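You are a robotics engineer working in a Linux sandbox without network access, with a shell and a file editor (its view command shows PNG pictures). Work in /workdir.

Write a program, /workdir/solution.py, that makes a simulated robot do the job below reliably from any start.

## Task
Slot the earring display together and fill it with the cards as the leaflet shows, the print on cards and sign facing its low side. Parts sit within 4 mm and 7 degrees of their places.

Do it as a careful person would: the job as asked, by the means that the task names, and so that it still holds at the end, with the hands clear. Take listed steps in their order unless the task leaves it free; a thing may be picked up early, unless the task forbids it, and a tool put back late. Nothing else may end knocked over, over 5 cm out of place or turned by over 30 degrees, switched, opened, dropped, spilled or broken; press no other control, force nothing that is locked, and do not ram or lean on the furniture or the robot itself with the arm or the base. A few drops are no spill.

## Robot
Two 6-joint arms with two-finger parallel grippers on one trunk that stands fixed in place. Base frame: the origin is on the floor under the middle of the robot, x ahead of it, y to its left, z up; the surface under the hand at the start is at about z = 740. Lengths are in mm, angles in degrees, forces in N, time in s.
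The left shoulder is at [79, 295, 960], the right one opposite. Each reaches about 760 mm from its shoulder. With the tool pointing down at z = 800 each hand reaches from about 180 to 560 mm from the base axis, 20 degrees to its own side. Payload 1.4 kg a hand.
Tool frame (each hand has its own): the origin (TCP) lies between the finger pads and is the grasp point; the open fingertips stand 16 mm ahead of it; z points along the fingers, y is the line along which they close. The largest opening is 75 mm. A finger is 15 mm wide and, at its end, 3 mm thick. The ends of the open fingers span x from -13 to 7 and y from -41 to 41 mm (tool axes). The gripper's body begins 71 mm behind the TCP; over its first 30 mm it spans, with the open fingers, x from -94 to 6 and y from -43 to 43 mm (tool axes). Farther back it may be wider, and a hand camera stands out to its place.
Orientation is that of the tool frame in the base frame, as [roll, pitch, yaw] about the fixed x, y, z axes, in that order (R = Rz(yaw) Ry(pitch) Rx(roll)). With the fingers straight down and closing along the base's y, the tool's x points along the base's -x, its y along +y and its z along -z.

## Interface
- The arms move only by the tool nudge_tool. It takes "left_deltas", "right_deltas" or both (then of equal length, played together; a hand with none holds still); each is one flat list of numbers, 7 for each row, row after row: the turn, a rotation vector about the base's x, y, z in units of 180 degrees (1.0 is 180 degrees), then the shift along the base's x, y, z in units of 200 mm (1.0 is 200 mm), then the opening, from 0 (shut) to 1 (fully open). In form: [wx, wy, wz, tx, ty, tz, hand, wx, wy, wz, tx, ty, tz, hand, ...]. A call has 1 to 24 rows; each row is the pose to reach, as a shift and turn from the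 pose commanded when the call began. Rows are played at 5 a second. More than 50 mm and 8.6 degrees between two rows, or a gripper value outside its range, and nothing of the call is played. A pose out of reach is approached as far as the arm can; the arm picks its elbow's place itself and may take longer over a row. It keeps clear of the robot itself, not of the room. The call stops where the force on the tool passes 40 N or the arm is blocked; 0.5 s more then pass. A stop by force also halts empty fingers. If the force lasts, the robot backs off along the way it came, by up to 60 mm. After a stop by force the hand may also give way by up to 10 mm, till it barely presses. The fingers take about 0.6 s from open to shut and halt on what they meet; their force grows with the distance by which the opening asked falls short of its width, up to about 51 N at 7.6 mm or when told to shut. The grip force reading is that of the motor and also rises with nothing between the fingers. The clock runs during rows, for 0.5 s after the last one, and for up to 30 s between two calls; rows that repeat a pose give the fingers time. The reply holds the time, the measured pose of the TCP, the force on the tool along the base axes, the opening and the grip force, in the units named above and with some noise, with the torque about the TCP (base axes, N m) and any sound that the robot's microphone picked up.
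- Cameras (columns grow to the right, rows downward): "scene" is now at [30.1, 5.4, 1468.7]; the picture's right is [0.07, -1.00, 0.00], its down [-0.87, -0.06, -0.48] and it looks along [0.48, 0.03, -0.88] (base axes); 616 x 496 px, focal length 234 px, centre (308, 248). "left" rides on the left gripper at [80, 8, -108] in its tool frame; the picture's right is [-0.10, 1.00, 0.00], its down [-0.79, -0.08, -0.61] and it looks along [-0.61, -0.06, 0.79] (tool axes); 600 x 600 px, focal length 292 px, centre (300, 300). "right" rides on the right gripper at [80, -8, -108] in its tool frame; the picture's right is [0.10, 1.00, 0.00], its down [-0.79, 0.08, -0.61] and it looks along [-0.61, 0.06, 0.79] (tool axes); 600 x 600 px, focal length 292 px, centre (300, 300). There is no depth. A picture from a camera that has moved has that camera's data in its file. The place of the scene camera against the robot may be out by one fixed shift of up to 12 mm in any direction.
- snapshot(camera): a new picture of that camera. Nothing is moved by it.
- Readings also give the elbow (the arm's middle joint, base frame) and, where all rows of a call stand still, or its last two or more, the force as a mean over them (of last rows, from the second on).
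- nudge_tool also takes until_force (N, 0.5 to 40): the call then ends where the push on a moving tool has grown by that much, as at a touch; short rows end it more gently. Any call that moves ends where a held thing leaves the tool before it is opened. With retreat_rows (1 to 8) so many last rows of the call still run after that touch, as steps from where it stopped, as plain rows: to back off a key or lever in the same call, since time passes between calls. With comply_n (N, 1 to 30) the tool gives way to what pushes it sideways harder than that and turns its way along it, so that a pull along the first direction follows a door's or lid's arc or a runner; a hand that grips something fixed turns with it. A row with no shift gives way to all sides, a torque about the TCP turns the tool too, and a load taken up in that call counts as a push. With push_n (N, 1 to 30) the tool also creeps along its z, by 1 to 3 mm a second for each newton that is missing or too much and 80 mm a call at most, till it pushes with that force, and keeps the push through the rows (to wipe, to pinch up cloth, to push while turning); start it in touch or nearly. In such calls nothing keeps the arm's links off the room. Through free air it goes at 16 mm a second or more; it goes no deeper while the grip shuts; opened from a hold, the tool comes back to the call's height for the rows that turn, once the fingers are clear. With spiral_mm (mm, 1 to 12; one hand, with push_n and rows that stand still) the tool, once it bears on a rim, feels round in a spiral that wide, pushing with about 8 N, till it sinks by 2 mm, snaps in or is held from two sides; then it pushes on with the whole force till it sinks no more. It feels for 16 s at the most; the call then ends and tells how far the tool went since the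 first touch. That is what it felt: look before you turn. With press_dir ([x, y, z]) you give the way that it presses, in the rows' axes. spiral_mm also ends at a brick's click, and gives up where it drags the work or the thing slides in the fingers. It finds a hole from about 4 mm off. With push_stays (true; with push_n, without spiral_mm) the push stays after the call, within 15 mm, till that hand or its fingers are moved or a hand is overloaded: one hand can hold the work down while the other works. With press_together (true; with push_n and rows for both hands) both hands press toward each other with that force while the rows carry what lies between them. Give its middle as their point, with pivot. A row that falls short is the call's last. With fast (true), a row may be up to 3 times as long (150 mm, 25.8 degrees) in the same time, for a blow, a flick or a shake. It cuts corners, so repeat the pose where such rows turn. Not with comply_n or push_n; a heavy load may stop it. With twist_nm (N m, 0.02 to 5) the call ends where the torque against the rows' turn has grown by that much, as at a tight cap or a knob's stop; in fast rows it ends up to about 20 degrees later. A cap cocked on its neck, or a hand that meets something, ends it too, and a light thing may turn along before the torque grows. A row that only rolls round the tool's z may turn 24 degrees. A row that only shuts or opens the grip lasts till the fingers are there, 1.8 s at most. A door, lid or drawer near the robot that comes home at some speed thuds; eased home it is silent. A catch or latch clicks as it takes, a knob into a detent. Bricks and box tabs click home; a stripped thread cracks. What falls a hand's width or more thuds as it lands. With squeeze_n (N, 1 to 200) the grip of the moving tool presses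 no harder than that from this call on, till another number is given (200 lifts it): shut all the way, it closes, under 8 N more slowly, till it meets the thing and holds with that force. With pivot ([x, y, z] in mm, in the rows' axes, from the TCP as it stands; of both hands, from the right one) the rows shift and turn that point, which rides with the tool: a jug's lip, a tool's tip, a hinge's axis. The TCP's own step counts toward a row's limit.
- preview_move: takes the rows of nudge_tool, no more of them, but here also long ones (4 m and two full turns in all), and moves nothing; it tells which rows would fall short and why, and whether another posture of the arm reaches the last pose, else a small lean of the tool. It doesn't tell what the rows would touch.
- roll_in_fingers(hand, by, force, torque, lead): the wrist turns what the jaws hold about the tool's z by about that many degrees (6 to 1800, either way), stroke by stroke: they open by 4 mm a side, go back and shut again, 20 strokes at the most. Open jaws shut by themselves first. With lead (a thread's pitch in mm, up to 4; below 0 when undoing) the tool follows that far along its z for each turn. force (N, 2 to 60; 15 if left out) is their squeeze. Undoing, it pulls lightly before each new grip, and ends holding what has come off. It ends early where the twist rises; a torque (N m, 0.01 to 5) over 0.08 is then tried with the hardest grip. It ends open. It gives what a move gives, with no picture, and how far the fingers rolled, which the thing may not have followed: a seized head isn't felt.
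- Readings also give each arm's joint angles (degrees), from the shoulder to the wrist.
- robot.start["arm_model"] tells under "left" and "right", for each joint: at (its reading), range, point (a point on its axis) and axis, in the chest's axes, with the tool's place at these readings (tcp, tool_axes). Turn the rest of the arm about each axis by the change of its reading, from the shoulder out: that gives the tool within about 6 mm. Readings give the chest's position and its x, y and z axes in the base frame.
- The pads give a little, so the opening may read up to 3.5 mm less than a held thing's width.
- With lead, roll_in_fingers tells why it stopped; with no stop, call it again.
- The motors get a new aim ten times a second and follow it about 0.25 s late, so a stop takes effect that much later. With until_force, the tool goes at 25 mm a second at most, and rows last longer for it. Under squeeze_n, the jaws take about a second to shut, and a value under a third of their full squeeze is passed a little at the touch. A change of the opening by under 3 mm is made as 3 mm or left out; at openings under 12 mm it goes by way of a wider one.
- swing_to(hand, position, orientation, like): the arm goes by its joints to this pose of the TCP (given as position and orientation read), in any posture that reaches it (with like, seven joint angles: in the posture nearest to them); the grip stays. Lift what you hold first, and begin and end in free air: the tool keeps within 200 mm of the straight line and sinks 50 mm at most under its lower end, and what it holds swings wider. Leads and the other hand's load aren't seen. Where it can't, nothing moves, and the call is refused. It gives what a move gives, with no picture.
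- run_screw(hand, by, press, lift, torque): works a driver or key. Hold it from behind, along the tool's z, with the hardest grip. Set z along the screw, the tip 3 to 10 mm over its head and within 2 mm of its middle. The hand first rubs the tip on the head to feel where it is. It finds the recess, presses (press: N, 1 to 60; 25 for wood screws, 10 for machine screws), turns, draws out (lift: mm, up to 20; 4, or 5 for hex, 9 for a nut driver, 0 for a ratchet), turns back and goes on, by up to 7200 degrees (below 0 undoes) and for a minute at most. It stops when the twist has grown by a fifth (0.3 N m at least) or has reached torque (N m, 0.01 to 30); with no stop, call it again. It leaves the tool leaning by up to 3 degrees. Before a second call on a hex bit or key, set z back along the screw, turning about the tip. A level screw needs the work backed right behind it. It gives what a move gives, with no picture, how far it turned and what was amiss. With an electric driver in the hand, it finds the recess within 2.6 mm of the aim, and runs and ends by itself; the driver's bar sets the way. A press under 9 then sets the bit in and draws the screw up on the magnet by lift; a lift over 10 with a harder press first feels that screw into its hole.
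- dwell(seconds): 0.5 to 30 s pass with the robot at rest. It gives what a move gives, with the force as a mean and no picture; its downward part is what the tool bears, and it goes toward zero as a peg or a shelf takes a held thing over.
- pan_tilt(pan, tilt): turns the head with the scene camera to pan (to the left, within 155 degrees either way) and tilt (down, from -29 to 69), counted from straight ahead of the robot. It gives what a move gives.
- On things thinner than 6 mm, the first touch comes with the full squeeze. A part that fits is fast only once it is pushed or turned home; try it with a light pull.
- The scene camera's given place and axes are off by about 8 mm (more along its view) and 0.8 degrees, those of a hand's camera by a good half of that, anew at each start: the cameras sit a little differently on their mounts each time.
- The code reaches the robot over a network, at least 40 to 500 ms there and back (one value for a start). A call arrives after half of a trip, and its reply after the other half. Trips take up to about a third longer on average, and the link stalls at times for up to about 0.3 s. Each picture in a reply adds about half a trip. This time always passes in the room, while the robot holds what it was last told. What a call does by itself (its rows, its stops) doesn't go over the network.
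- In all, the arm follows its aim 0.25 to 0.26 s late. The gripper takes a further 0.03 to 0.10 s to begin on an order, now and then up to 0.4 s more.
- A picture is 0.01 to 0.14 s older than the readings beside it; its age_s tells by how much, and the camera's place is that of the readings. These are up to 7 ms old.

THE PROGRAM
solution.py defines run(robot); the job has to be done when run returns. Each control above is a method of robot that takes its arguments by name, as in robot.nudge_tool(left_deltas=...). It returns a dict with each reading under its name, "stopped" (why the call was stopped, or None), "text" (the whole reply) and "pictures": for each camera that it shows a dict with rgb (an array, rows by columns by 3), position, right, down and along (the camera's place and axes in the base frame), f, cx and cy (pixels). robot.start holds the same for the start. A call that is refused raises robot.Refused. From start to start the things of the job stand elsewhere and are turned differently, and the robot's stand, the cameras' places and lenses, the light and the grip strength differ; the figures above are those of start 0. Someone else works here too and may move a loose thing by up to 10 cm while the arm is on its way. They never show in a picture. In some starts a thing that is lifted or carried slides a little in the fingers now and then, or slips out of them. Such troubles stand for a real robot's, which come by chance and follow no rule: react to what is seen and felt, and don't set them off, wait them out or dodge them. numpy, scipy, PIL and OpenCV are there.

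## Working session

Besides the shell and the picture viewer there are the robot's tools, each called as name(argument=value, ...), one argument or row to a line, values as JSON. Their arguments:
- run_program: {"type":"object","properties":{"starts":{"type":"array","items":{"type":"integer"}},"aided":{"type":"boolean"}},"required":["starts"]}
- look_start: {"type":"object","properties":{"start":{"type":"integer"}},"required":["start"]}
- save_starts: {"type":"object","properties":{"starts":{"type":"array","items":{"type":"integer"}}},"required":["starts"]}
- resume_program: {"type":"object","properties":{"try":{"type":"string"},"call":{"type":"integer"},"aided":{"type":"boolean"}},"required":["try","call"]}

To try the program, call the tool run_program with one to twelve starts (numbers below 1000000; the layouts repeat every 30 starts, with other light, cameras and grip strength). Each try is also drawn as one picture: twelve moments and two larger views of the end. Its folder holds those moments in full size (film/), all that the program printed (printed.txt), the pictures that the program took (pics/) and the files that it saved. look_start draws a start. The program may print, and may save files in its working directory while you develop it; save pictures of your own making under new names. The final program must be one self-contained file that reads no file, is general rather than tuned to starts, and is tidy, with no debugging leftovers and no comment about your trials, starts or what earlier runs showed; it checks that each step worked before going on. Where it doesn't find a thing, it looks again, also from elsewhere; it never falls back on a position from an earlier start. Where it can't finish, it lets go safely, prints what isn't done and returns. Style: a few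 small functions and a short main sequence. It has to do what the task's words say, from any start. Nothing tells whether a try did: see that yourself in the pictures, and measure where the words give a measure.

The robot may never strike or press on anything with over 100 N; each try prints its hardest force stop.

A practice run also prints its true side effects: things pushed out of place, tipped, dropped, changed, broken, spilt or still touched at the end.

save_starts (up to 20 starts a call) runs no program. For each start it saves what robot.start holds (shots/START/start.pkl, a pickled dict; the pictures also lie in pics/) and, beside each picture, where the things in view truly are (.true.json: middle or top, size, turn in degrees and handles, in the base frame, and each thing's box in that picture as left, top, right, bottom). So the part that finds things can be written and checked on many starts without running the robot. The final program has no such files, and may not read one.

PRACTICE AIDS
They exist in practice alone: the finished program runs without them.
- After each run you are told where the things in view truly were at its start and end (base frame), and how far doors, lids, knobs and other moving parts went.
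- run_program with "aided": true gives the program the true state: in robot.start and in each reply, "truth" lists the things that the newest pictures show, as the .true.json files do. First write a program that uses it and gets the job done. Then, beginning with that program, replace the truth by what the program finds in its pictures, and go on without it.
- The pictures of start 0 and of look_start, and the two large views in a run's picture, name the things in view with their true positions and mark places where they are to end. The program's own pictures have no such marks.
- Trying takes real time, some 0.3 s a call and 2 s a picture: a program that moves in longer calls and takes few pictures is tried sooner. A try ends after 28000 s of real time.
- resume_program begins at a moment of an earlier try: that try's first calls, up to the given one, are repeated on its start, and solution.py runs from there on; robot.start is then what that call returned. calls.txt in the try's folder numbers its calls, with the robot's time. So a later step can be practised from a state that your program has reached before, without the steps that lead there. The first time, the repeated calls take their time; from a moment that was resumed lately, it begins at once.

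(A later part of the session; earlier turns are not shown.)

```bash
cd /workdir && cat src/p3*.py src/p4*.py
```

```text
# ---------------------------------------------------------------- finding edges in pictures

# log(red / green), log(blue / green), and how far from these a colour may be
COLOURS = {"wood": (0.25, -0.42, 0.25), "walnut": (0.25, -0.22, 0.25), "white": (0.08, -0.13, 0.18),
           "red": (1.0, -0.15, 0.55), "yellow": (0.22, -1.1, 0.5), "green": (-0.42, -0.65, 0.4),
           "blue": (-0.05, 0.15, 0.3), "black": (0.06, -0.1, 0.3), "table": (-0.12, -0.10, 0.16)}


def likeness(rgb, colour):
    """From 0 to 1: how well pixels go with a colour, whatever the shade."""
    red, blue, room = COLOURS[colour]
    logs = np.log(np.maximum(rgb, 0) + 6)
    off = ((logs[..., 0] - logs[..., 1] - red) ** 2 + (logs[..., 2] - logs[..., 1] - blue) ** 2) / room ** 2
    like = 1 / (1 + off ** 2)
    if colour in ("black", "white"):
        bright = np.clip((rgb[..., 1] - 55) / 30, 0, 1)
        like *= bright if colour == "white" else 1 - bright
    return like


class Lens:
    def __init__(self, f=292.0, cx=300.0, cy=300.0):
        self.f, self.centre = f, np.array([cx, cy]) - 0.5

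    def project(self, points):
        return points[..., :2] / np.maximum(points[..., 2:], 1) * self.f + self.centre


class View(Lens):
    """A picture with its camera."""

    def __init__(self, picture, camera):
        super().__init__(picture["f"], picture["cx"], picture["cy"])
        self.camera, self.rgb = camera, cv2.GaussianBlur(picture["rgb"].astype(np.float32), (0, 0), 0.5)

    def at(self, pixels):
        pixels = pixels.astype(np.float32)
        return cv2.remap(self.rgb, pixels[..., 0], pixels[..., 1], cv2.INTER_LINEAR, borderMode=cv2.BORDER_REPLICATE)


class Outline:
    """The edge points of a shape that a view shows, and how a small move of the shape shifts them."""

    def __init__(self, view, shape, seen, solids):
        R, eye = seen[:3, :3], inv(seen)[:3, 3]
        points = moved(seen, shape.points)
        pixels = view.project(points)
        facing = ((eye - shape.points)[:, None] * shape.normals).sum(2) > 0
        rays = points / np.maximum(points[:, 2:], 1)
        line = np.cross(rays, shape.along @ R.T)
        line /= np.maximum(norm(line[:, :2], axis=1, keepdims=True), 1e-6)
        rate = line @ R * view.f / np.maximum(points[:, 2:], 1)
        faces = -(rate[:, None] * shape.normals[:, ::-1]).sum(2) * shape.widths
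        outward = -np.sign(np.where(facing[:, 0], faces[:, 0], faces[:, 1]))[:, None]
        crease = facing.all(1)
        keep = (facing.any(1) & (points[:, 2] > 30) & (pixels > 4).all(1) & (pixels < 2 * view.centre - 4).all(1)
                & ~(crease & (abs(faces).min(1) < 2.5)) & (norm(np.cross(unit(points), shape.along @ R.T), axis=1) > 0.15))
        if len(solids) and keep.any():
            keep[keep] = ~hidden(eye, shape.points[keep], solids)
        self.pixels, self.across, self.crease = pixels[keep], (line[:, :2] * outward)[keep], crease[keep]
        self.points, rate = shape.points[keep], (rate * outward)[keep]
        self.rates = np.c_[rate, np.cross(self.points, rate) * RAD]
        self.edge = shape.edge[keep]
        self.mates = np.bincount(self.edge, minlength=1)[self.edge]
        self.share = self.mates ** -0.5 / max((self.mates ** -0.5).sum(), 1e-9)

    def information(self, found=1.0):
        weight = found / (0.16 + 0.05 * self.mates)
        return weight, self.rates.T @ (self.rates * weight[:, None])

    def search(self, view, colour, reach):
        """For each point, the offsets and merits of the likeliest edges across it."""
        steps = np.arange(-reach - 3, reach + 3.1, 0.5)
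        pixels = self.pixels[:, None] + steps[:, None] * self.across[:, None]
        along = (self.across[:, ::-1] * (-1, 1))[:, None]
        rgb = (view.at(pixels - along) + view.at(pixels) + view.at(pixels + along)) / 3
        slope = norm(rgb[:, 6:-4] - rgb[:, 4:-6], axis=2)
        like = likeness(rgb, colour)
        inner, outer = np.maximum(like[:, 2:-10], like[:, :-12]), like[:, 10:-2]
        left, peak, right = slope[:, :-2], slope[:, 1:-1], slope[:, 2:]
        inner, outer = inner[:, :peak.shape[1]], outer[:, :peak.shape[1]]
        contrast = (peak / (rgb[:, 6:-6].mean(2) + 30)) ** 2
        merit = contrast / (contrast + 0.07 ** 2) * ((peak > left) & (peak >= right))
        merit *= 0.1 + 0.9 * inner * np.where(self.crease[:, None], outer, 1 - 0.3 * outer)
        offsets = steps[6:-6] + 0.25 * (left - right) / np.minimum(left - 2 * peak + right, -1e-6)
        best = np.argsort(-merit, axis=1)[:, :2 + int(reach // 8)]
        return np.take_along_axis(offsets, best, 1), np.take_along_axis(merit, best, 1)


def align(outline, offsets, merits, root, prior, reach):
    """The moves (as root @ z, z near prior) that lay most of an outline on found edges, the best first."""
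    A = outline.rates @ root
    blur = max(reach / 8, 0.6)

    def agreement(z, width):
        return merits / (1 + ((offsets - (z @ A.T)[..., None]) / width) ** 2) ** 2

    def worth(z, width):
        return 60 * agreement(z, width).max(2) @ outline.share - 0.5 * ((z - prior) ** 2).sum(1)

    z = np.zeros((1, 6))
    if reach > 3:
        tried = prior + 1.3 * np.random.default_rng(0).normal(size=(int(40 * reach), 6))
        z = np.r_[z, tried[np.argsort(-worth(tried, 2 * blur))[:int(6 + reach ** 2 / 40)]]]
    for width in np.geomspace(1.3 * blur + 0.4, 1, 10):
        found = agreement(z, width)
        target = (found ** 2 * offsets).sum(2) / ((found ** 2).sum(2) + 1e-12)
        weight = outline.information()[0] * found.max(2) / width ** 2
        z = np.linalg.solve(A.T @ (weight[..., None] * A) + np.eye(6), ((weight * target) @ A + prior)[..., None])[..., 0]
    found, chosen = agreement(z, 1.5).max(2), []
    for k in np.argsort(-worth(z, 1)):
        if len(chosen) < 1 + reach // 12 and all(abs(A @ (z[k] - z[other])).max() > 3 for other in chosen):
            chosen.append(k)
    return [(z[k], found[k], target[k]) for k in chosen]


Match = namedtuple("Match", "quality surprise seen information pull")


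def match(view, thing, solids, loose=0.0):
    """The best place for a thing's outline near where it is believed to be, or None if it is not in view."""
    root = np.linalg.cholesky(thing.belief.spread(view.camera, thing) + np.diag(np.square(loose) + np.full(6, 1e-6)))

    def refine(seen, total, limit):
        outline = Outline(view, thing.shape, seen, solids)
        if len(outline.pixels) >= 6:
            reach = np.clip(np.ceil(3 * norm(outline.rates @ root, axis=1).max() + 1), 3, limit)
            for z, found, target in align(outline, *outline.search(view, thing.colour, reach), root, -total, reach):
                if limit > 3:
                    yield from refine(seen @ pose(*(root @ z)), total + z, 20 if reach > 40 else 6 if reach > 6 else 3)
                else:
                    weight, information = outline.information(found)
                    yield Match(found @ outline.share, (total + z) @ (total + z), seen, information, outline.rates.T @ (weight * target))
    matches = refine(thing.belief.between(view.camera, thing)[0], np.zeros(6), 100)
    return max(matches, key=lambda m: 120 * m.quality - m.surprise, default=None)


def fit(view, thing, solids, least=0.3, loose=None):
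    """Correct the belief by a thing's outline, and give the share of it that was found.

    Where that is poor, or where a hand holds the thing, it may have shifted by about loose.
    """
    solids = moved(inv(thing.pose), solids)
    best = match(view, thing, solids)
    if best is None:
        return None
    if loose is not None and (best.quality < 0.6 or best.surprise > 25 or isinstance(thing.parent, Linkage)):
        wider = match(view, thing, solids, loose)
        if wider and wider.quality > 0.45 and 120 * (wider.quality - best.quality) - wider.surprise + best.surprise > 16:
            thing.doubt(loose)
            best = wider
    if best.quality < least or best.surprise > 50:
        return 0.0
    thing.belief.observe(view.camera, thing, best.seen, best.information, best.pull)
    return best.quality


# ---------------------------------------------------------------- finding things on the table

TABLE_Z = 740.0
CELL = 3.0
CORNER = np.array([90.0, -750.0])
CELLS = np.dstack(np.mgrid[:300, :500]) * CELL + CORNER


def cell_of(points):
    index = np.clip(np.round((points[..., :2] - CORNER) / CELL).astype(int), 0, np.array(CELLS.shape[:2]) - 1)
    return index[..., 0], index[..., 1]


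def grown(mask, size):
    cells = 2 * int(abs(size) / CELL) + 1
    disc = cv2.getStructuringElement(cv2.MORPH_ELLIPSE, (cells, cells))
    return (cv2.dilate if size > 0 else cv2.erode)(mask.astype(np.float32), disc)


def from_above(view, height, solids):
    """The picture laid on a level over the table, and the cells that the solids leave in sight."""
    world = inv(view.camera.pose)
    points = moved(world, np.dstack([CELLS, np.full(CELLS.shape[:2], TABLE_Z + height)]))
    pixels = view.project(points).astype(np.float32)
    sight = np.ones(view.rgb.shape[:2], np.uint8)
    for corners in moved(world, solids):
        if corners[:, 2].min() > 5:
            cv2.fillConvexPoly(sight, cv2.convexHull(view.project(corners).round().astype(np.int32)), 0)
    sight = cv2.remap(sight, pixels[..., 0], pixels[..., 1], cv2.INTER_NEAREST)
    return view.at(pixels), (sight > 0) & (points[..., 2] > 50)


def bare(rgb, sight):
    """The cells that show the bare table, and the table's usual brightness."""
    logs = np.log(cv2.blur(rgb, (2, 2)) + 6)
    looks = logs - logs[..., 1:2] * (1, 0, 1)
    weight = sight * likeness(rgb, "table") * (norm(CELLS - (430, 0), axis=2) < 400)
    usual = np.median(looks[weight >= 0.6 * weight.max()], 0)
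    return (abs(looks - usual) < (0.07, 0.45, 0.1)).all(2), np.exp(usual[1]) - 6


def candidates(view, thing, solids, count=5):
    """The likeliest places on the table of a block of this thing's size and colour."""
    length, width, height = thing.shape.size
    rgb, sight = from_above(view, height, solids)
    table, brightness = bare(rgb, sight)
    shade = rgb[..., 1] / brightness
    like = likeness(rgb, thing.colour) * np.clip((0.9 - shade if thing.colour == "walnut" else shade - 0.45) / 0.25, 0, 1)
    signed = (np.where(table, -1, like) * sight).astype(np.float32)
    reach = int(np.hypot(length, width) / 2 / CELL) + 8
    offsets = np.dstack(np.mgrid[-reach:reach + 1, -reach:reach + 1]) * CELL
    yaws, scores = np.arange(0, 180, 3), []
    for yaw in yaws:
        outside = (abs(offsets @ pose(rz=yaw)[:2, :2]) - (length / 2, width / 2)).max(2)
        inside, ring = (outside < -1) & (outside > -30), (outside > 4) & (outside < 16)
        kernel = (inside / inside.sum() - ring / ring.sum()).astype(np.float32)
        scores.append(cv2.filter2D(signed, -1, kernel, borderType=cv2.BORDER_CONSTANT))
    best, turn, places = np.max(scores, 0), np.argmax(scores, 0), []
    for _ in range(count):
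        at = np.unravel_index(best.argmax(), best.shape)
        if best[at] > 0.5:
            places.append((best[at], pose(*CELLS[at], rz=yaws[turn[at]])))
        best[norm(CELLS - CELLS[at], axis=2) < 0.5 * width + 15] = 0
    return places


def lay_of_land(view, known):
    """Where the table is free to lay things on, and how high unknown things may stand on it and beside it."""
    rgb, sight = from_above(view, 0, known)
    free = np.maximum(grown(grown(bare(rgb, sight)[0], -4), 4), grown(~sight & (abs(CELLS[..., 1]) < 650), 7))
    labels, stats = cv2.connectedComponentsWithStats(grown(grown(free, 13), -13).astype(np.uint8))[1:3]
    free = labels == 1 + stats[1:, cv2.CC_STAT_AREA].argmax()
    eye = view.camera.pose[:3, 3]
    standing, heights = ~free, np.zeros(free.shape)
    for height in range(20, 301, 20):
        heights[standing] = height
        standing = standing & ~free[cell_of(eye[:2] + (CELLS - eye[:2]) / (1 - height / (eye[2] - TABLE_Z)))]
    broad = grown(grown(free, -25), 25) > 0
    front = np.percentile(CELLS[broad.argmax(0), 0, 0][broad.any(0)], 50)
    middle = CELLS[..., 1][broad & (CELLS[..., 0] < front + 150)]
    beside = np.maximum(middle.min() - CELLS[..., 1], CELLS[..., 1] - middle.max())
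    heights = np.where(beside > -50, np.minimum(heights, np.clip(1.5 * beside - 50, 30, 220)), heights)
    heights = np.minimum(heights, np.maximum(0.5 * CELLS[..., 0], 200))
    heights[CELLS[..., 0] < front + 45] = 0
    return free, TABLE_Z + grown(heights, 7)


# ---------------------------------------------------------------- moving an arm

class Stopped(Trouble):
    """A move that the robot ended early."""


class Arm(Linkage):
    """Moves are given as true joint angles; the aim leads each joint by what its friction holds back."""
    FRICTION = np.array([0.08, 0.6, 0.25, 0.2, 0.15, 0.17])
    STIFFNESS = np.array([80, 80, 80, 10, 10, 10]) * RAD

    def __init__(self, robot, belief, name):
        super().__init__(belief, name, robot.start)
        self.robot, self.held, self.asked, self.claim = robot, None, 75.0, NOTHING
        self.aim, self.bias = self.q.copy(), np.zeros(6)
        self.rest = np.array([55 * np.sign(self.shoulder[1, 3]), -8, 98, 72, 0, 0])

    @property
    def hand(self):
        """The solids that ride on the tool."""
        solids = jaws(self.opening)
        return np.concatenate([solids, moved(self.held.seat, self.held.shape.solids)]) if self.held else solids

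    @property
    def solids(self):
        return self.body(self.true_q, self.hand)

    def play(self, aims):
        for first in range(0, len(aims), 24):
            start, rows = chain(self.shoulder, self.aim)[-1], []
            for self.aim in np.clip(aims[first:first + 24], LOWEST - (0, 0, 7, 0, 0, 0), HIGHEST):
                tool = chain(self.shoulder, self.aim)[-1]
                rows += [*unpose(tool @ inv(start))[3:] / 180, *(tool - start)[:3, 3] / 200, self.asked / 75]
            reply = self.robot.nudge_tool(**{self.name + "_deltas": [float(v) for v in rows]})
            self.read(pose_read(reply, self.name), reply[self.name + "_gripper_width"])
            self.force = np.array(reply[self.name + "_force"])
            if reply["stopped"]:
                self.aim = self.q + self.bias
                raise Stopped(f"the {self.name} arm was stopped: {reply['stopped']}")

    def steps(self, a, b, size):
        """Joint angles from a to b, so close that no part of the hand goes much farther than size between two."""
        turn = abs(b - a)[[0, 4, 5]].sum() + abs((b - a)[1:4].sum())
        count = int(max(norm((b - a) * (9, 8, 6, 5, 4, 3)) / size, turn / 8)) + 1
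        return [a + (b - a) * (k + 1) / count for k in range(count)]

    def aim_for(self, q):
        return q - self.error(weight_torques(chain(self.shoulder, q))) + self.bias

    def learn(self, short):
        """Lead the joints by what they fell short, as far as that shows at the tool."""
        poses = chain(self.shoulder, self.q)
        effect = np.array([adjoint(inv(poses[-1]) @ M)[:, 3:] @ axis for M, axis in zip(poses, AXES)]) * (1, 1, 1, 3, 3, 3)
        self.bias = np.clip(self.bias + np.linalg.solve(effect @ effect.T + 4 * np.eye(6), effect @ effect.T @ short), -1.5, 1.5)

    def follow(self, way, pace=27.0):
        """Go through these true joint angles in free air."""
        aims, last, lead = [], self.aim, np.clip(self.aim - self.q - self.bias, -self.FRICTION, self.FRICTION)
        for before, q in zip([self.true_q] + way, way):
            lead = np.clip(lead + 8 * (q - before), -self.FRICTION, self.FRICTION)
            aim = self.aim_for(q) + lead
            aims += self.steps(last, aim, pace)
            last = aim
        if len(aims) > 2:
            aims.insert(-1, (aims[-2] + 2 * aims[-1]) / 3)
        self.play(aims + [last])
        if norm((self.tool(way[-1]) - self.pose)[:3, 3]) > 25:
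            self.aim, self.bias = self.q.copy(), np.zeros(6)
            raise Stopped(f"the {self.name} arm fell short")
        self.learn(0.5 * (way[-1] - self.true_q))

    def alight(self, tool):
        """Come down to a tool pose with every joint arriving from a fixed side, so that its friction repeats."""
        goal = self.joints(tool)
        down = goal - self.joints(raised(tool, 6))
        sense = np.where(down < -0.02, -1, 1)
        aim = self.aim_for(goal) + sense * self.FRICTION
        back = aim - down - sense * (2 * self.FRICTION + 0.25)
        self.play(self.steps(self.aim, back, 16) + [back, aim - down, aim - down / 2, aim, aim])
        self.learn(0.85 * (goal - self.true_q))

    def hover(self, goal, grip, tolerance, span=0.0):
        """Bring what is or will be in a grip, out to a span along it, to a pose from which it can sink straight down."""
        for attempt in range(8):
            self.alight(goal @ grip)
            off = abs(unpose(inv(goal) @ self.pose @ inv(grip)))
            off[1] += off[5] * RAD * span
            if (off < np.multiply(tolerance, 1 + attempt / 8)).all():
                return True
        return False

    def pull(self, tool, pace=12.0):
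        """Move the aim on by what the tool lacks of a pose, however far it trails."""
        aim = self.aim + self.joints(tool) - self.true_q
        self.play(self.steps(self.aim, aim, pace))

    def press(self, *pushes, sink=0.0):
        """Push with forces on points, each on top of those before it, as from a place that lies deeper by sink."""
        poses, lead, aims = chain(self.root.pose, self.true_q), np.zeros(6), [self.aim]
        slack = self.q + self.bias + self.joints(raised(self.pose, -sink)) - self.true_q
        for point, force in pushes:
            torque = np.array([np.cross(point - M[:3, 3], force) @ M[:3, :3] @ axis for M, axis in zip(poses, AXES)])
            lead = lead + torque / 1000 / self.STIFFNESS
            aims += self.steps(aims[-1], slack + lead + np.clip(lead, -self.FRICTION, self.FRICTION), 12)
        self.play(aims[1:] + aims[-1:])
        self.belief.fade(self.slack, 1, self.SLACK / 2)

    def relax(self):
        """Stop pressing on whatever the hand touches."""
        self.play(self.steps(self.aim, self.q + self.bias, 12))

    def grip(self, opening):
        self.asked = opening
        self.play([self.aim] * 3)
```

```bash
cd /workdir && cat src/p5*.py src/p6*.py
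```

```text
# ---------------------------------------------------------------- the work place

PLATE = np.array([block((-75, 160), (-420, 420), (788, 895))])
SHOULDERS = np.array([block((15, 110), (y - 50, y + 50), (895, 1060)) for y in (-300, 300)])
FREE = 18.0
# how far a thing may shift at a touch: on the table, in the fingers, and in a slot
LYING = np.array([1, 1, 0.003, 0.001, 0.001, 0.4])
PINCHED = np.array([0.6, 0.1, 0.6, 0.2, 0.8, 0.15])
SLID = np.array([8, 0.4, 4, 0.8, 4, 0.6])
SLOTTED = {SIDE: np.array([0.2, 0.15, 0.3, 0.9, 0.2, 0.1]), RAIL: np.array([0.6, 0.2, 0.5, 0.6, 0.25, 0.1]),
           CARD: np.array([0.3, 0.2, 0.3, 1.5, 0.3, 0.4]), SIGN: np.array([0.6, 0.3, 0.3, 1.0, 0.15, 0.15])}


class Bench:
    """The robot, the things that it has found, and the ways between them."""

    def __init__(self, robot):
        self.robot, self.belief, self.random = robot, Belief(), np.random.default_rng(0)
        self.table = Frame(self.belief, None, pose(z=TABLE_Z), (0, 0, 2, 0.1, 0.1, 0))
        self.arms = self.left, self.right = [Arm(robot, self.belief, name) for name in ("left", "right")]
        self.head = Frame(self.belief, None, np.eye(4), (7, 7, 11, 0.6, 0.6, 0.6))
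        self.things, self.free, self.heights = [], None, np.full(CELLS.shape[:2], TABLE_Z)
        self.margin = 40.0
        for arm in self.arms:
            self.belief.observe(self.table, arm, inv(self.table.pose) @ arm.pose, np.diag([0.06, 0.06, 0.06, 0, 0, 0]))
            fit(View(robot.start["pictures"][arm.name], arm.camera), arm.fingers, NOTHING)

    def other(self, arm):
        return self.right if arm is self.left else self.left

    def solids(self, *without):
        standing = [t.solids for t in self.things if t not in without and t.parent not in self.arms]
        return np.concatenate([PLATE] + standing)

    def clearance(self, arm, without=(), extra=NOTHING, alone=False):
        """A function that tells how far the arm, at some joint angles with some hand, is from everything."""
        fixed = np.concatenate([self.solids(*without), extra])
        other = np.concatenate([self.other(arm).solids, self.other(arm).claim])

        def clear(q, hand):
            body = arm.body(q, hand)
            points = np.concatenate([body.reshape(-1, 3), body.mean(1)])
            least = min(gap(body, fixed, 50), gap(body[:-1], SHOULDERS, 50), (points[:, 2] - self.heights[cell_of(points)]).min())
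            if body[:-2, :, 0].min() < PLATE[..., 0].max() + 60:
                least = min(least, gap(body[:-2], moved(arm.misreading(q), PLATE), 50) - 2)
            return least if alone else min(least, gap(body, other, 75) - 25)
        return clear

    # ---- looking

    def view(self, arm=None):
        """A new picture from a hand or from the head."""
        name = arm.name if arm else "scene"
        picture = self.robot.snapshot(camera=name)["pictures"][name]
        if arm:
            arm.read(arm.skew @ camera_read(picture) @ inv(arm.mount))
        else:
            self.head.local = camera_read(picture)
        return View(picture, arm.camera if arm else self.head)

    def screens(self, camera, *without):
        bodies = [a.solids[:-3] if a.camera is camera else a.solids for a in self.arms]
        return np.concatenate([self.solids(*without)] + bodies)

    def slack(self, thing):
        return LYING if thing.parent is self.table else PINCHED if thing.parent in self.arms else SLOTTED.get(thing.shape, LYING)

    def touch(self, bearer, hard=1.0):
        """Allow for a thing, and all that stands on it, having shifted a little."""
        for thing in self.things:
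            if thing.bearer is bearer:
                self.belief.fade(thing.index, 1 if thing is bearer else 0.9, self.slack(thing) * (hard if thing is bearer else 1))

    def look(self, view):
        """Fit all things in a picture, the surest and plainest first; gives the share of each that was found."""
        def plain(thing):
            outline = Outline(view, thing.shape, inv(view.camera.pose) @ thing.pose, NOTHING)
            return thing.parent is self.table, len(outline.pixels) * thing.shape.size[1] * (3 if thing.shape is BASE else 1)
        for arm in self.arms:
            if view.camera is arm.camera and arm.opening > 25 and not arm.held:
                fit(view, arm.fingers, NOTHING, 0.6)
        for thing in self.things:
            if thing.parent is self.table:
                thing.doubt(LYING * (0.2 if thing.shape is BASE else 0.5))
        return {thing: fit(view, thing, self.screens(view.camera), loose=SLID if thing.parent in self.arms else 4 * self.slack(thing))
                for thing in sorted(self.things, key=plain, reverse=True) if thing.colour}

    def haze(self, camera, thing, anchors, solids):
        """How unsure a thing would be against the anchors after a picture from this camera pose."""
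        def information(t):
            own = Outline(Lens(), t.shape, inv(camera) @ t.pose, moved(inv(t.pose), solids)).information(0.6)[1]
            back = adjoint(inv(t.pose) @ thing.pose)
            return back.T @ own @ back
        loose = inv(sum(map(information, anchors)) + np.diag([0.3, 0.3, 0.3, 3, 3, 3])) if anchors else np.zeros((6, 6))
        seen = information(thing)
        return inv(inv(np.eye(6) + seen @ loose) @ seen + 0.1 * np.eye(6)).diagonal()

    def viewpoints(self, arm, middle, count):
        """Random joint angles from which the hand's camera sees a point, clear of everything."""
        clear, hand, found = self.clearance(arm), arm.hand, []
        least = (-180, 15, 170, -30, -28, 14) if self.margin == FREE else (-180, 30, 270, -30, -28, 14)
        for turn, slope, far, roll, across, up in self.random.uniform(least, (180, 75, 380, 30, 28, 36), (3000, 6)):
            sight = pose(*middle, rz=turn) @ pose(ry=90 + slope) @ pose(z=-far, rz=90 + roll)
            q = arm.joints(sight @ pose(rx=-up) @ pose(ry=across) @ inv(arm.camera.seat))
            if arm.leeway(q) > 4 and clear(q, hand) > self.margin + 5:
                found.append(q)
                if len(found) == count:
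                    break
        return found

    def watch(self, arm, thing, anchors=(), elsewhere=False):
        """Take the hand's camera to where it sees a thing well, unless it does already."""
        middle, weights = thing.solids.mean((0, 1)), (1, 1, 1, 0.3, 1, 1)
        solids, now = np.concatenate([self.solids(), self.other(arm).solids]), arm.true_q

        def cost(q):
            screens = np.concatenate([solids, arm.body(q, arm.hand)[:-3]])
            way = norm(q - now)
            haze = np.sqrt(self.haze(arm.tool(q) @ arm.camera.seat, thing, anchors, screens) @ weights)
            return haze * (1 + way / 500) * (3 if elsewhere and way < 35 else 1) * (0.7 if way == 0 else 1)
        options = self.viewpoints(arm, middle, 40) + [now] * (not elsewhere)
        for q in sorted(options, key=cost)[:6]:
            way = [] if q is now else self.route(arm, q)
            if way is not None:
                return self.go(arm, way)
        raise Trouble(f"no way to look at the {thing.name}")

    # ---- moving

    def wander(self, arm, q, towards):
        """Joint angles a random step on: up and in towards the shoulder, or part of the way to others."""
        if self.random.random() < 0.5:
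            return q + (towards - q) * self.random.uniform(0, 0.7, 6) + self.random.normal((0, -5, 0, 0, 0, 0), 7)
        tool = arm.tool(q)
        inward = unit((arm.shoulder - tool)[:3, 3] * (1, 1, 0)) * self.random.uniform(-0.1, 1.2)
        return arm.joints(pose(*self.random.uniform(15, 130) * (inward + self.random.normal((0, 0, 1), 0.2))) @ tool)

    def route(self, arm, goal):
        """Joint angles that lead the arm to a goal clear of everything, by a wide margin if it can; or None."""
        clear, hand = self.clearance(arm), arm.hand
        ends = [(arm.tool(q), clear(q, hand)) for q in (arm.true_q, goal)]

        def passable(q):
            here = arm.tool(q)[:3, 3]
            need = min(margin, *(max(room - 3, min(room - 0.5, 3)) + 0.15 * norm(here - tool[:3, 3]) for tool, room in ends))
            return clear(q, hand) >= need

        def joined(a, b):
            dense = arm.steps(a, b, 16)[::-1]
            return all(map(passable, dense[0::4] + dense[2::4] + dense[1::2]))

        def shortened(way):
            far = next((k for k in range(len(way) - 1, 1, -1) if joined(way[0], way[k])), 1)
            return way[far:] if far == len(way) - 1 else [way[far]] + shortened(way[far:])
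        for margin, tries in ((max(self.margin, 32), 150), (self.margin, 900)):
            if joined(arm.true_q, goal):
                return [goal]
            trees = [[arm.true_q]], [[goal]]
            for k in range(tries):
                own, other = trees[k % 2], trees[1 - k % 2]
                branch = own[self.random.integers(len(own))]
                q = self.wander(arm, branch[-1], other[0][0])
                if arm.leeway(q) > 2 and joined(branch[-1], q):
                    own.append(branch + [q])
                    near = min(other, key=lambda b: norm(b[-1] - q))
                    if joined(q, near[-1]):
                        return shortened(near + own[-1][::-1] if k % 2 else own[-1] + near[::-1])
        return None

    def go(self, arm, way):
        if way:
            arm.follow([q for q in way for _ in range(2)][:-1])

    def travel(self, arm, goal, then=()):
        """Go to a goal; the other arm makes way if it would be too near there or at the joint angles that follow."""
        other = self.other(arm)
        crowded = any(gap(arm.body(q, arm.hand), other.solids, 70) < 25 + FREE for q in [goal, *then])
        way = None if crowded else self.route(arm, goal)
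        if way is None and norm(other.true_q - other.rest) > 10:
            self.go(other, self.route(other, other.rest))
            way = self.route(arm, goal)
        if way is None:
            raise Trouble(f"no free way for the {arm.name} arm")
        self.go(arm, way)

    def park(self):
        for arm in self.arms:
            if norm(arm.true_q - arm.rest) > 10:
                self.travel(arm, arm.rest)

    def way_out(self, arm, clear, tool, hand, rise=0.0):
        """Joint angles from a tool pose, first risen upright, out to free air; and the least room on that way."""
        inward = unit((arm.shoulder - tool)[:3, 3] * (1, 1, 0))
        best = None, -99.0
        for direction in unit(np.array([(0, 0, 1), (0, 0, 1) - tool[:3, 2], 0.45 * inward + (0, 0, 1), -tool[:3, 2]])):
            way, least = [], 99.0
            for length in range(0, 150, 8):
                way.append(arm.joints(pose(*direction * length) @ raised(tool, rise)))
                room = clear(way[-1], hand)
                least = min(least, arm.leeway(way[-1]), room + max(4 - length / 4, 0))
                if least <= best[1] or least < 0:
                    break
                if room > FREE - length / 16 and length >= 16:
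                    best = way, least
                    break
            if best[1] > 5:
                break
        return best


# ---------------------------------------------------------------- finding the parts

ROUGH = (6, 6, 0.1, 0.02, 0.02, 2.5)
CARD_COLOURS = ("red", "yellow", "green")
SPOTS = [(190, 0), (190, 270), (190, -270), (400, 0), (400, 400), (400, -400), (620, 200), (620, -200)]


class Survey(Bench):
    """Finds the kit at the start, and again whatever has been moved."""

    def __init__(self, robot):
        super().__init__(robot)

        def loose(name, shape, colour, yaw):
            return Thing(name, shape, colour, self.table, pose(rz=yaw), np.zeros(6))
        self.base = loose("base", BASE, "walnut", -90)
        self.stand = loose("holder of the sides", SIDE_HOLDER, "wood", 0)
        self.holder = loose("card holder", CARD_HOLDER, "wood", -90)
        self.rails = [loose("rail", RAIL, "wood", 90) for _ in range(3)]
        slotted = (0.3, 0.2, 0.1, 0.7, 0.1, 0.2)
        self.sides = [Thing("side", SIDE, "white", self.stand, pose(0, y, 6), slotted) for y in (0, -52)]
        self.sign = Thing("sign", SIGN, "blue", self.stand, pose(0, 52, 6, rz=180), slotted)
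        self.cards = [Thing("card", CARD, None, self.holder, pose(x, y, 6), (0.4, 0.3, 0.3, 2.5, 0.3, 0.6))
                      for y in (54.6, -3.4, -61.4) for x in (-66, 0, 66)]
        self.seats = {}

    def lying(self, place):
        """A pose laid flat on the table, as seen from the table."""
        place = inv(self.table.pose) @ place
        return pose(*place[:2, 3], rz=heading(place))

    def group(self, thing):
        """A thing and all that stands on it."""
        return [thing] + [t for t in self.sides + self.rails + self.cards + [self.sign] if t.bearer is thing is not t]

    def locate(self, view, thing):
        """Search a whole picture for a thing that lies on the table."""
        group, belief, former = self.group(thing), self.belief, (thing.parent, thing.seat)
        solids, trials = self.screens(view.camera, *group), []

        def trial(place):
            thing.put(self.table, place, 40 * LYING)
            belief.observe(view.camera, thing, belief.between(view.camera, thing)[0], np.diag([0.06, 0.06, 0, 0, 0, 0.2]))
            return fit(view, thing, np.concatenate([solids] + [t.solids for t in group])) or 0
        before = belief.x.copy(), belief.P.copy()
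        for score, place in candidates(view, thing, solids):
            place = place if place[:2, 0] @ former[1][:2, 0] > 0 else place @ pose(rz=180)
            if gap(moved(self.table.pose @ place, thing.shape.solids), self.solids(*group)) > -6:
                trials.append((trial(place) + score / 2, place))
                belief.x, belief.P = before[0].copy(), before[1].copy()
        merit, place = max(trials, key=lambda t: t[0], default=(0, None))
        if merit < 1.1:
            thing.put(*former, ROUGH)
            return False
        self.things += [t for t in group if t not in self.things]
        trial(place)
        thing.doubt(3 * LYING)
        return True

    def overview(self, pan):
        self.park()
        self.robot.pan_tilt(pan=pan, tilt=60)
        self.head.doubt((1, 1, 1, 0.1, 0.1, 0.1))
        return self.view()

    def search(self, thing):
        """Look for a thing from the head, and then from the hands all over the table."""
        if any(self.locate(self.overview(pan), thing) for pan in (0, 20, -20)):
            return
        for x, y in SPOTS:
            arm, dummy = self.arms[y < 0], Thing("table", RAIL, None, self.table, pose(x, y, rz=90), [0] * 6)
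            self.watch(arm, dummy)
            view = self.view(arm)
            self.look(view)
            if self.locate(view, thing):
                return
        raise Trouble(f"the {thing.name} is nowhere to be seen")

    def confirm(self, arm, thing):
        """Is a thing on the table still where it was? If not, find it."""
        thing.doubt(2 * LYING)
        view = self.view(arm)
        if (self.look(view)[thing] or 0) > 0.4:
            return True
        if not self.locate(view, thing):
            self.search(thing)
        return False

    def tints(self, view):
        """For each card, how much of each colour the picture shows on its upper part."""
        eye, solids, tints = view.camera.pose[:3, 3], self.screens(view.camera, *self.cards), []
        for card in self.cards:
            points = moved(card.pose, np.mgrid[-15:16:5, :1, 42:55:4].reshape(3, -1).T)
            pixels = view.project(moved(inv(view.camera.pose), points))
            others = np.concatenate([solids] + [c.solids for c in self.cards if c is not card])
            seen = ~hidden(eye, points, others) & (abs(pixels - view.centre) < view.centre).all(1)
            area = abs(unit(eye - points) @ card.pose[:3, 1]) * (view.f / norm(eye - points, axis=1)) ** 2
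            tints.append([likeness(view.at(pixels[None])[0], colour) @ (seen * area) for colour in CARD_COLOURS])
        return np.array(tints)

    def survey(self):
        overview = self.overview(0)
        for thing in (self.base, self.stand, self.holder):
            if not self.locate(overview, thing):
                self.search(thing)
        missing = [rail for rail in self.rails if not self.locate(overview, rail)]
        self.free, self.heights = lay_of_land(overview, self.solids()[1:])
        tints = self.tints(overview)
        for arm, holder in zip(self.arms, (self.holder, self.stand)):
            for thing in (holder, self.base, holder, self.base):
                self.watch(arm, thing, elsewhere=True)
                view = self.view(arm)
                self.look(view)
                tints += self.tints(view)
            self.park()
        for card, column in zip(self.cards, linear_sum_assignment(np.repeat(-unit(tints), 3, 1))[1]):
            card.colour = CARD_COLOURS[column // 3]
            card.name = card.colour + " card"
        self.margin = FREE
        for rail in missing:
            self.search(rail)
        self.free, self.heights = lay_of_land(self.overview(0), self.solids()[1:])
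```

```bash
cd /workdir && cat src/p7*.py
```

```text
# ---------------------------------------------------------------- taking and setting in parts

def grips(spots, tilts, frames=(np.eye(4),)):
    """Tool poses on a board's faces, tilted in its plane, each with how unhandy it is."""
    return [(cost + abs(tilt) / 20 + abs(frame[2, 1]) * 5, frame @ pose(x, 0, z, rz=flip) @ pose(ry=180 - tilt * np.cos(flip * RAD)))
            for frame in frames for x, z, cost in spots for tilt in tilts for flip in (0, 180)]


# how a part is held: the grips, and the fingers' gap, open and shut
Handle = namedtuple("Handle", "grips opening width")
HANDLES = {
    SIDE: Handle(grips([(22, 88, 0), (25, 95, 0.5), (15, 82, 0.5), (32, 86, 0.5)], (25, 32, 39, 46, 53))
                 + grips([(62, 168, 9), (-8, 58, 9), (-52, 31, 9)], (0, -20, 20, -40, 40)), 20, 6),
    RAIL: Handle(grips([(x, z, abs(x) / 25 + z - 20) for x in (0, -30, 30, -60, 60) for z in (20, 23)],
                       (0, -15, 15, -28, 28, -40, 40))
                 + grips([(x, 13, 7 + abs(x) / 25) for x in (0, -50, 50)], (0, -25, 25),
                         [pose(z=7.5 + abs(lean) / 6, rx=lean) for lean in (-27, -20, -12, 12, 20, 27)]), 32, 18),
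    CARD: Handle(grips([(0, 59, 0)], (0, -10, 10, -20, 20, -30, 30, -38, 38)), 16, 1.5),
    SIGN: Handle(grips([(x, 42, abs(x) / 25) for x in (0, -25, 25, -50, 50)], (0, -12, 12, -24, 24, -36, 36, -48, 48)), 16, 3),
    BASE: Handle(grips([(x, 29, abs(x) / 40) for x in (0, -40, 40)], (0, -20, 20, -35, 35),
                       [pose(112, rz=90), pose(-112, rz=-90)]), 22, 12.5)}
Plan = namedtuple("Plan", "arm grip cost spare goal merit", defaults=(None, 0))
# how a part goes in: how deep, with what force; and along and across its slot, the play and the height of the rim
Joint = namedtuple("Joint", "depth force play rims")
JOINTS = {SIDE: Joint(14.5, 11, (0.9, 0.8), (14.5, 14.5)), RAIL: Joint(10.5, 7, (1.5, 0.8), (4, 7)),
          CARD: Joint(10, 5, (0.9, 0.9), (10, 10)), SIGN: Joint(14, 5, (12, 0.8), (14, 14))}
# where to try a part next that has not gone in, along and across its slot
NUDGES = [(0, 0), (0, 0), (0, 0.8), (0, -0.8), (1.0, 0), (-1.0, 0)]
DOWN = np.array([0, 0, -1.0])


class Seat:
    """Where a part of some shape belongs: on one thing or across two."""

    def __init__(self, shape, bearers, place):
        self.shape, self.bearers, self.place, self.mends = shape, bearers, place, 0
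        self.depth, self.force, self.play, self.rims = map(np.array, JOINTS[shape])
        self.parent = bearers[0] if len(bearers) == 1 else bearers[0].parent
        self.anchors = list({self.parent.bearer, *bearers})
        self.span = min(shape.size[0] / 2, 100)

    @property
    def pose(self):
        if len(self.bearers) == 1:
            return self.parent.pose @ self.place
        a, b = ((side.pose @ self.place)[:3, 3] for side in self.bearers)
        along = unit(b - a)
        across = unit(np.cross(self.parent.pose[:3, 2], along))
        middle = (a + b) / 2
        if self.shape is SIGN:
            middle = middle - along * moved(inv(self.parent.pose), middle)[0] / 2
        return np.r_[np.c_[along, across, np.cross(along, across), middle], [(0, 0, 0, 1)]]

    def offset(self, part):
        return unpose(inv(self.pose) @ part.pose)

    def ends(self, part):
        """The two ends of a part's foot, and how far each is off its place, in the seat's axes."""
        feet = np.array([(-self.span, 0, 0), (self.span, 0, 0)])
        ends, places = moved(part.pose, feet), moved(self.pose, feet)
        if self.shape is RAIL:
            places = np.array([(side.pose @ self.place)[:3, 3] for side in self.bearers])
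        return ends, (ends - places) @ self.pose[:3, :3]

    def height(self, part):
        """How far the higher end of a part is from being home."""
        return self.ends(part)[1][:, 2].max()

    def holds(self, part):
        """Does a part sit right? An end that pressing does not keep down may stand a little higher."""
        high = min(2.2 + 0.7 * self.mends, 4.4)
        return abs(self.height(part)) < high and (abs(self.offset(part)) < (2.8, 2.5, 2.8, 6, 3, 3)).all()

    def easing(self, part, play, force):
        """Light pushes that slide the ends of a part off the rims that they are caught on; none if they are not."""
        ends, offs = self.ends(part)
        caught = (offs[:, 2:] > self.rims - 2) & (abs(offs[:, :2]) > play * self.play)
        if not caught.any():
            return []
        worst = np.argmax(abs(offs[:, 0]) * caught[:, 0])
        shares = caught / np.maximum(caught.sum(0), 1)
        shares[:, 0] = caught[:, 0] & (np.arange(2) == worst)
        sideways = -force * (np.sign(offs[:, :2]) * shares) @ self.pose[:3, :2].T
        return [(ends[caught.any(1)].mean(0), 2.5 * DOWN), *zip(ends, sideways)]


def reach(arm, tool):
    """How many degrees the joints have to spare at a tool pose and a little over it."""
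    spare = arm.leeway(arm.joints(tool))
    return spare if spare < 0 else min(spare, arm.leeway(arm.joints(raised(tool, 28))), 12)


def settled(grip):
    """A grip once it has shut: leaning fingers roll a rail square to themselves."""
    lean = np.arctan(grip[2, 1] / grip[1, 1]) / RAD if abs(grip[2, 1]) > 0.15 else 0
    return pose(z=9, rx=-lean) @ pose(z=-9) @ grip


def aimed(plan, goal):
    """A plan carried on to a goal; a stretched arm is not steady there."""
    tool = goal @ settled(plan.grip)
    spare = min(plan.spare, reach(plan.arm, tool))
    if spare < 0.5:
        return plan._replace(merit=-99)
    return plan._replace(goal=goal, merit=spare / 2 - plan.cost - max(66 - plan.arm.joints(tool)[2], 0) / 8)


class Handling(Survey):
    """Takes parts from where they are to their seats."""

    def takings(self, part, shift=np.eye(4)):
        """The arms and grips that reach a part, or would after a shift."""
        if part.parent in self.arms:
            return [Plan(part.parent, inv(part.seat), 0, 12)]
        plans = [Plan(arm, grip, cost, reach(arm, shift @ level(part.pose) @ grip))
                 for arm in self.arms if not arm.held for cost, grip in HANDLES[part.shape].grips]
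        return [plan for plan in plans if plan.spare > 0.5]

    def bare_way(self, arm, part, place, tool):
        """The way of the open hand from a part at a place out to free air, and the room on it."""
        solids = moved(place, part.shape.solids) if part is not self.base else NOTHING
        clear = self.clearance(arm, [part], solids, alone=True)
        return self.way_out(arm, clear, tool, jaws(HANDLES[part.shape].opening))

    def laden_way(self, arm, part, place, tool):
        """The way of the hand with a part from over a place out to free air, and the room on it."""
        hand = np.concatenate([jaws(part.shape.size[1]), moved(inv(tool) @ place, part.shape.solids)])
        return self.way_out(arm, self.clearance(arm, [part], alone=True), tool, hand, 20)

    def plan(self, part, goals, near=None):
        """The best way of holding a part on its way to one of these poses, or where it is near a point; or None."""
        here, best = level(part.pose), None
        options = [aimed(plan, goal) for plan in self.takings(part) for goal in goals]
        if near is not None:
            options = [plan._replace(merit=plan.merit - norm((here @ plan.grip)[:2, 3] - near[:2]) / 8) for plan in options]
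        for plan in sorted((plan for plan in options if plan.merit > -99), key=lambda plan: -plan.merit):
            room, need = 8, max(best.merit - plan.merit, 0) if best else 0
            for way in (self.bare_way, self.laden_way)[:1 if near is not None else 2]:
                for place, grip in ((plan.goal, settled(plan.grip)), (here, plan.grip))[:1 if plan.arm.held else 2]:
                    if room > need:
                        room = min(room, way(plan.arm, part, place, place @ grip)[1])
            if room > need:
                best = plan._replace(merit=plan.merit + room)
        return best

    def withdraw(self, arm, part):
        """Open the fingers and take them away from a part."""
        arm.grip(HANDLES[part.shape].opening)
        way = self.bare_way(arm, part, part.pose, arm.pose)[0]
        arm.follow(way[1:] if way else [arm.joints(raised(arm.pose, height)) for height in (10, 25, 40)], pace=16)
        arm.claim = NOTHING

    def close_on(self, part, plan):
        """Put the fingers round a part and shut them; False if it is not there."""
        arm, grip, handle, bearer = plan.arm, plan.grip, HANDLES[part.shape], part.bearer
        way = self.bare_way(arm, part, level(part.pose), level(part.pose) @ grip)[0]
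        if way is None:
            return False
        arm.grip(handle.opening)
        self.travel(arm, way[-1], way)
        if not self.confirm(arm, bearer):
            return False
        way = self.bare_way(arm, part, level(part.pose), level(part.pose) @ grip)[0] or way
        if len(way) > 4:
            arm.follow(way[:2:-1], pace=16)
            if not self.confirm(arm, bearer):
                return False
        over = arm.tool(way[2])[:3, 3] - arm.tool(way[0])[:3, 3]
        place = pose(*0.6 * ((part.pose - level(part.pose)) @ grip)[:3, 3]) @ level(part.pose)
        arm.hover(pose(*over) @ place, grip, (1.5, 1.0, 2.5, 1, 1, 1))
        arm.pull(place @ grip)
        if (arm.pose @ inv(grip) - place)[2, 3] > 1.5:
            arm.pull(place @ grip)
        off = unpose(grip @ inv(arm.pose) @ part.pose) * (1, 0, 1, 0, 1, 0)
        arm.grip(0)
        self.touch(bearer, 4)
        if not max(handle.width - 2.5, 0.3) < arm.opening < handle.width + 1.5:
            self.withdraw(arm, part)
            return False
        part.put(arm, inv(settled(grip)) @ pose(*off), (1.3 + 8 * abs(grip[2, 1])) * PINCHED)
        arm.held = part
        return True

    def take(self, part, goals):
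        """Lift a part so that it can go to one of these poses; gives the arm and that pose."""
        for _ in range(4):
            plan = self.plan(part, goals())
            if plan is None:
                raise Trouble(f"the {part.name} is out of reach")
            arm = plan.arm
            if not arm.held and self.close_on(part, plan):
                self.seats.pop(part, None)
                rise = [arm.joints(raised(arm.pose, height)) for height in (4, 10)]
                arm.follow(rise + (self.laden_way(arm, part, part.pose, arm.pose)[0] or []), pace=12)
            if arm.held:
                return arm, plan.goal
        raise Trouble(f"the {part.name} could not be taken")

    def carry(self, arm, part, goal):
        """Bring a held part to the free air by a pose; gives the way on from there."""
        tool = goal @ inv(part.seat)
        way = self.laden_way(arm, part, goal, tool)[0] or [arm.joints(raised(tool, rise)) for rise in (20, 26)]
        if arm.leeway(way[1]) < -2:
            raise Trouble(f"the place of the {part.name} is out of reach")
        self.travel(arm, way[-1], way)
        arm.claim = arm.body(way[0], arm.hand)
        part.doubt(3 * PINCHED)
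        return way[:0:-1]

    def release(self, arm, part, parent):
        arm.relax()
        if parent is self.table:
            part.put(parent, self.lying(part.pose), ROUGH)
        else:
            part.put(parent, inv(parent.pose) @ part.pose, 1.5 * SLOTTED[part.shape])
        arm.held = None
        self.withdraw(arm, part)

    def inspect(self, arm, part):
        """See from both hands how a part stands on the display or to it; False if either is not made out."""
        self.touch(self.base, 0.7)
        part.doubt(self.slack(part))
        found = [self.look(view) for view in [self.view(eye) for eye in (self.other(arm), arm)]]
        return all(max(shares[thing] or 0 for shares in found) > 0.33 for thing in (part, self.base))

    def behold(self, arm, part, seat, elsewhere=False):
        """Bring the other hand to where it sees a part at its seat, and inspect it."""
        eye = self.other(arm)
        for attempt in range(4):
            self.watch(eye, part, seat.anchors, elsewhere or attempt > 0)
            if self.inspect(arm, part):
                return
            part.doubt(5 * self.slack(part))
            before = self.base.pose
            if self.locate(self.view(eye), self.base) and norm((self.base.pose - before)[:3, 3]) > 10:
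                raise Trouble("the display has been moved")
        raise Trouble(f"the {part.name} cannot be made out")

    def bear(self, arm, part, pushes, sink=0.0):
        """Push on a part, ease off, and see what came of it."""
        arm.press(*pushes, sink=sink)
        arm.press((arm.pose[:3, 3], DOWN))
        self.inspect(arm, part)

    def press_home(self, arm, part, seat, point):
        """Ease a part into its slot and press on a point of it, ever harder, until it is seen to be home."""
        eases, presses, play = [1.5, 2.7, 3.9, 3.9], [1, 1.7, 2.3, 2.3], 1
        while presses and abs(seat.ends(part)[1][:, 1]).max() < 6 and abs(seat.offset(part)[0]) < 6:
            if eases and seat.easing(part, play, 0):
                self.bear(arm, part, seat.easing(part, play, eases.pop(0)))
            elif seat.easing(part, 1.3, 0) or (play < 1 and seat.offset(part)[2] > seat.depth - 2):
                break
            else:
                pushes = self.steadying(part, seat) + [(point, seat.force * presses.pop(0) * DOWN)]
                self.bear(arm, part, pushes, sink=max(seat.offset(part)[2], 0))
                play = 0.5
                if seat.height(part) < 1.6:
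                    break

    def lean(self):
        """How far the two sides lean along the base, on average."""
        return np.mean([(inv(self.base.pose) @ side.pose)[0, 2] for side in self.sides]) / RAD

    def steadying(self, part, seat):
        """The push along a rail that keeps the sides from leaning towards its high end as that is pressed down."""
        heights = seat.ends(part)[1][:, 2]
        if part.shape is not RAIL or np.ptp(heights) < 1.5 or heights.min() > 1.5:
            return []
        high = np.sign(heights[1] - heights[0])
        force = min(250 / (part.pose - self.base.pose)[2, 3], 6.5) * np.clip(1 + high * self.lean() / 0.8, 0, 1.3)
        return [(part.pose[:3, 3], 2 * DOWN - high * force * self.base.pose[:3, 0])]

    def square(self, arm, rail):
        """Push the sides upright by the held top rail, keeping it down meanwhile."""
        for attempt in range(5):
            lean, point = self.lean(), rail.pose[:3, 3]
            if abs(lean) < 0.5:
                return
            for side in self.sides:
                side.doubt((0, 0, 0, 1, 0, 0))
            force = min(3 + 2 * abs(lean) + 1.3 * attempt, 10)
            self.bear(arm, rail, [(point, 14 * DOWN), (point, -np.sign(lean) * force * self.base.pose[:3, 0])])

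    def centre(self, arm, seat):
        """Slide the held sign along its notches to the middle."""
        for _ in range(6):
            off = seat.offset(self.sign)[0]
            if abs(off) < 1.2:
                return
            arm.pull(pose(*-off * seat.pose[:3, 0]) @ raised(arm.pose, -0.5), pace=3)
            self.inspect(arm, self.sign)

    def lift_out(self, arm, part, seat):
        arm.relax()
        arm.follow([arm.joints(raised(arm.pose, rise)) for rise in np.linspace(2, seat.depth + 14 - seat.offset(part)[2], 5)], pace=10)
        part.doubt(3 * PINCHED)

    def insert(self, arm, part, seat):
        """Lower a held part at its seat until it goes in, and press it home."""
        for attempt, nudge in enumerate(NUDGES):
            self.behold(arm, part, seat, elsewhere=attempt > 0)
            arm.hover(raised(seat.pose, seat.depth + 6), inv(part.seat), 3)
            self.inspect(arm, part)
            aim = seat.pose @ pose(*nudge)
            arm.hover(raised(aim, seat.depth + 4.5), inv(part.seat), (0.7, 0.6, 3, 1.0, 0.6, 1.5), seat.span)
            arm.pull(raised(aim, seat.depth - 8) @ inv(part.seat), pace=3)
            self.inspect(arm, part)
            self.press_home(arm, part, seat, part.pose[:3, 3])
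            if seat.height(part) < (4.4 if part.shape is RAIL else 2.2):
                return
            self.lift_out(arm, part, seat)
        raise Trouble(f"the {part.name} does not go in")

    def fit_in(self, part, seat):
        turns = (0, 180) if part.shape is RAIL else (0,)
        arm, goal = self.take(part, lambda: [seat.pose @ pose(rz=turn) for turn in turns])
        if goal[:3, 0] @ seat.pose[:3, 0] < 0:
            part.put(arm, part.seat @ pose(rz=180), 1.3 * PINCHED)
        way = self.carry(arm, part, seat.pose)
        if not self.inspect(arm, part):
            self.behold(arm, part, seat)
        arm.follow(way, pace=16)
        self.insert(arm, part, seat)
        self.seats[part] = seat
        self.leave(arm, part)
        self.mend()

    def leave(self, arm, part):
        """Let go of a part that has been set in."""
        if part is self.rails[0]:
            self.square(arm, part)
        if part is self.sign:
            self.centre(arm, self.seats[part])
        self.release(arm, part, self.seats[part].parent)
        self.inspect(arm, part)

    def reseat(self, part):
        """Press a part home again, by itself or by what stands on it; or else take it out and set it in anew."""
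        seat, load = self.seats[part], [other for other in self.seats if part in self.seats[other].bearers]
        high = moved(part.pose, np.clip(-100 * seat.offset(part)[4], -seat.span, seat.span) * np.eye(3)[0])
        plans = [(plan.merit + other.shape.size[1] ** 0.5, other, plan)
                 for other in [part] + load if (plan := self.plan(other, [level(other.pose)], high))]
        if not plans:
            raise Trouble(f"the {part.name} does not sit right and is out of reach")
        _, handle, plan = max(plans, key=lambda p: p[0])
        if self.close_on(handle, plan):
            arm = plan.arm
            self.behold(arm, part, seat)
            if seat.height(part) > 1.6:
                self.press_home(arm, part, seat, arm.pose[:3, 3])
            seat.mends += 1
            if not (load or seat.holds(part) or part.shape in (RAIL, SIGN) and seat.height(part) < 4.4):
                del self.seats[part]
                self.lift_out(arm, part, seat)
                self.insert(arm, part, seat)
                self.seats[part] = seat
            self.leave(arm, handle)

    def mend(self):
        """See to it that all parts that have been set in sit right."""
        for _ in range(6):
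            faulty = [part for part, seat in self.seats.items() if not seat.holds(part)]
            if not faulty:
                return
            self.behold(self.right, faulty[0], self.seats[faulty[0]], elsewhere=True)
            if not self.seats[faulty[0]].holds(faulty[0]):
                self.reseat(faulty[0])
        raise Trouble(f"the {faulty[0].name} does not sit right")

    def recover(self):
        """After a mishap: get the hands clear, and find all that may have moved."""
        for arm in self.arms:
            part, arm.claim = arm.held, NOTHING
            if part and arm.opening < 0.3:
                arm.held = None
                self.things.remove(part)
                part.put(self.table, self.lying(part.pose), ROUGH)
            elif part is self.base or part in self.seats:
                self.release(arm, part, self.seats[part].parent if part in self.seats else self.table)
            if self.clearance(arm, alone=True)(arm.true_q, arm.hand) < FREE:
                arm.follow([arm.joints(raised(arm.pose, rise)) for rise in (5, 15, 30)], pace=12)
        view = self.overview(0)
        shares = self.look(view)
        for thing in [self.base, self.stand, self.holder] + self.rails:
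            if thing.parent is self.table and (shares.get(thing) or 0) < 0.4 and not self.locate(view, thing):
                self.search(thing)
```

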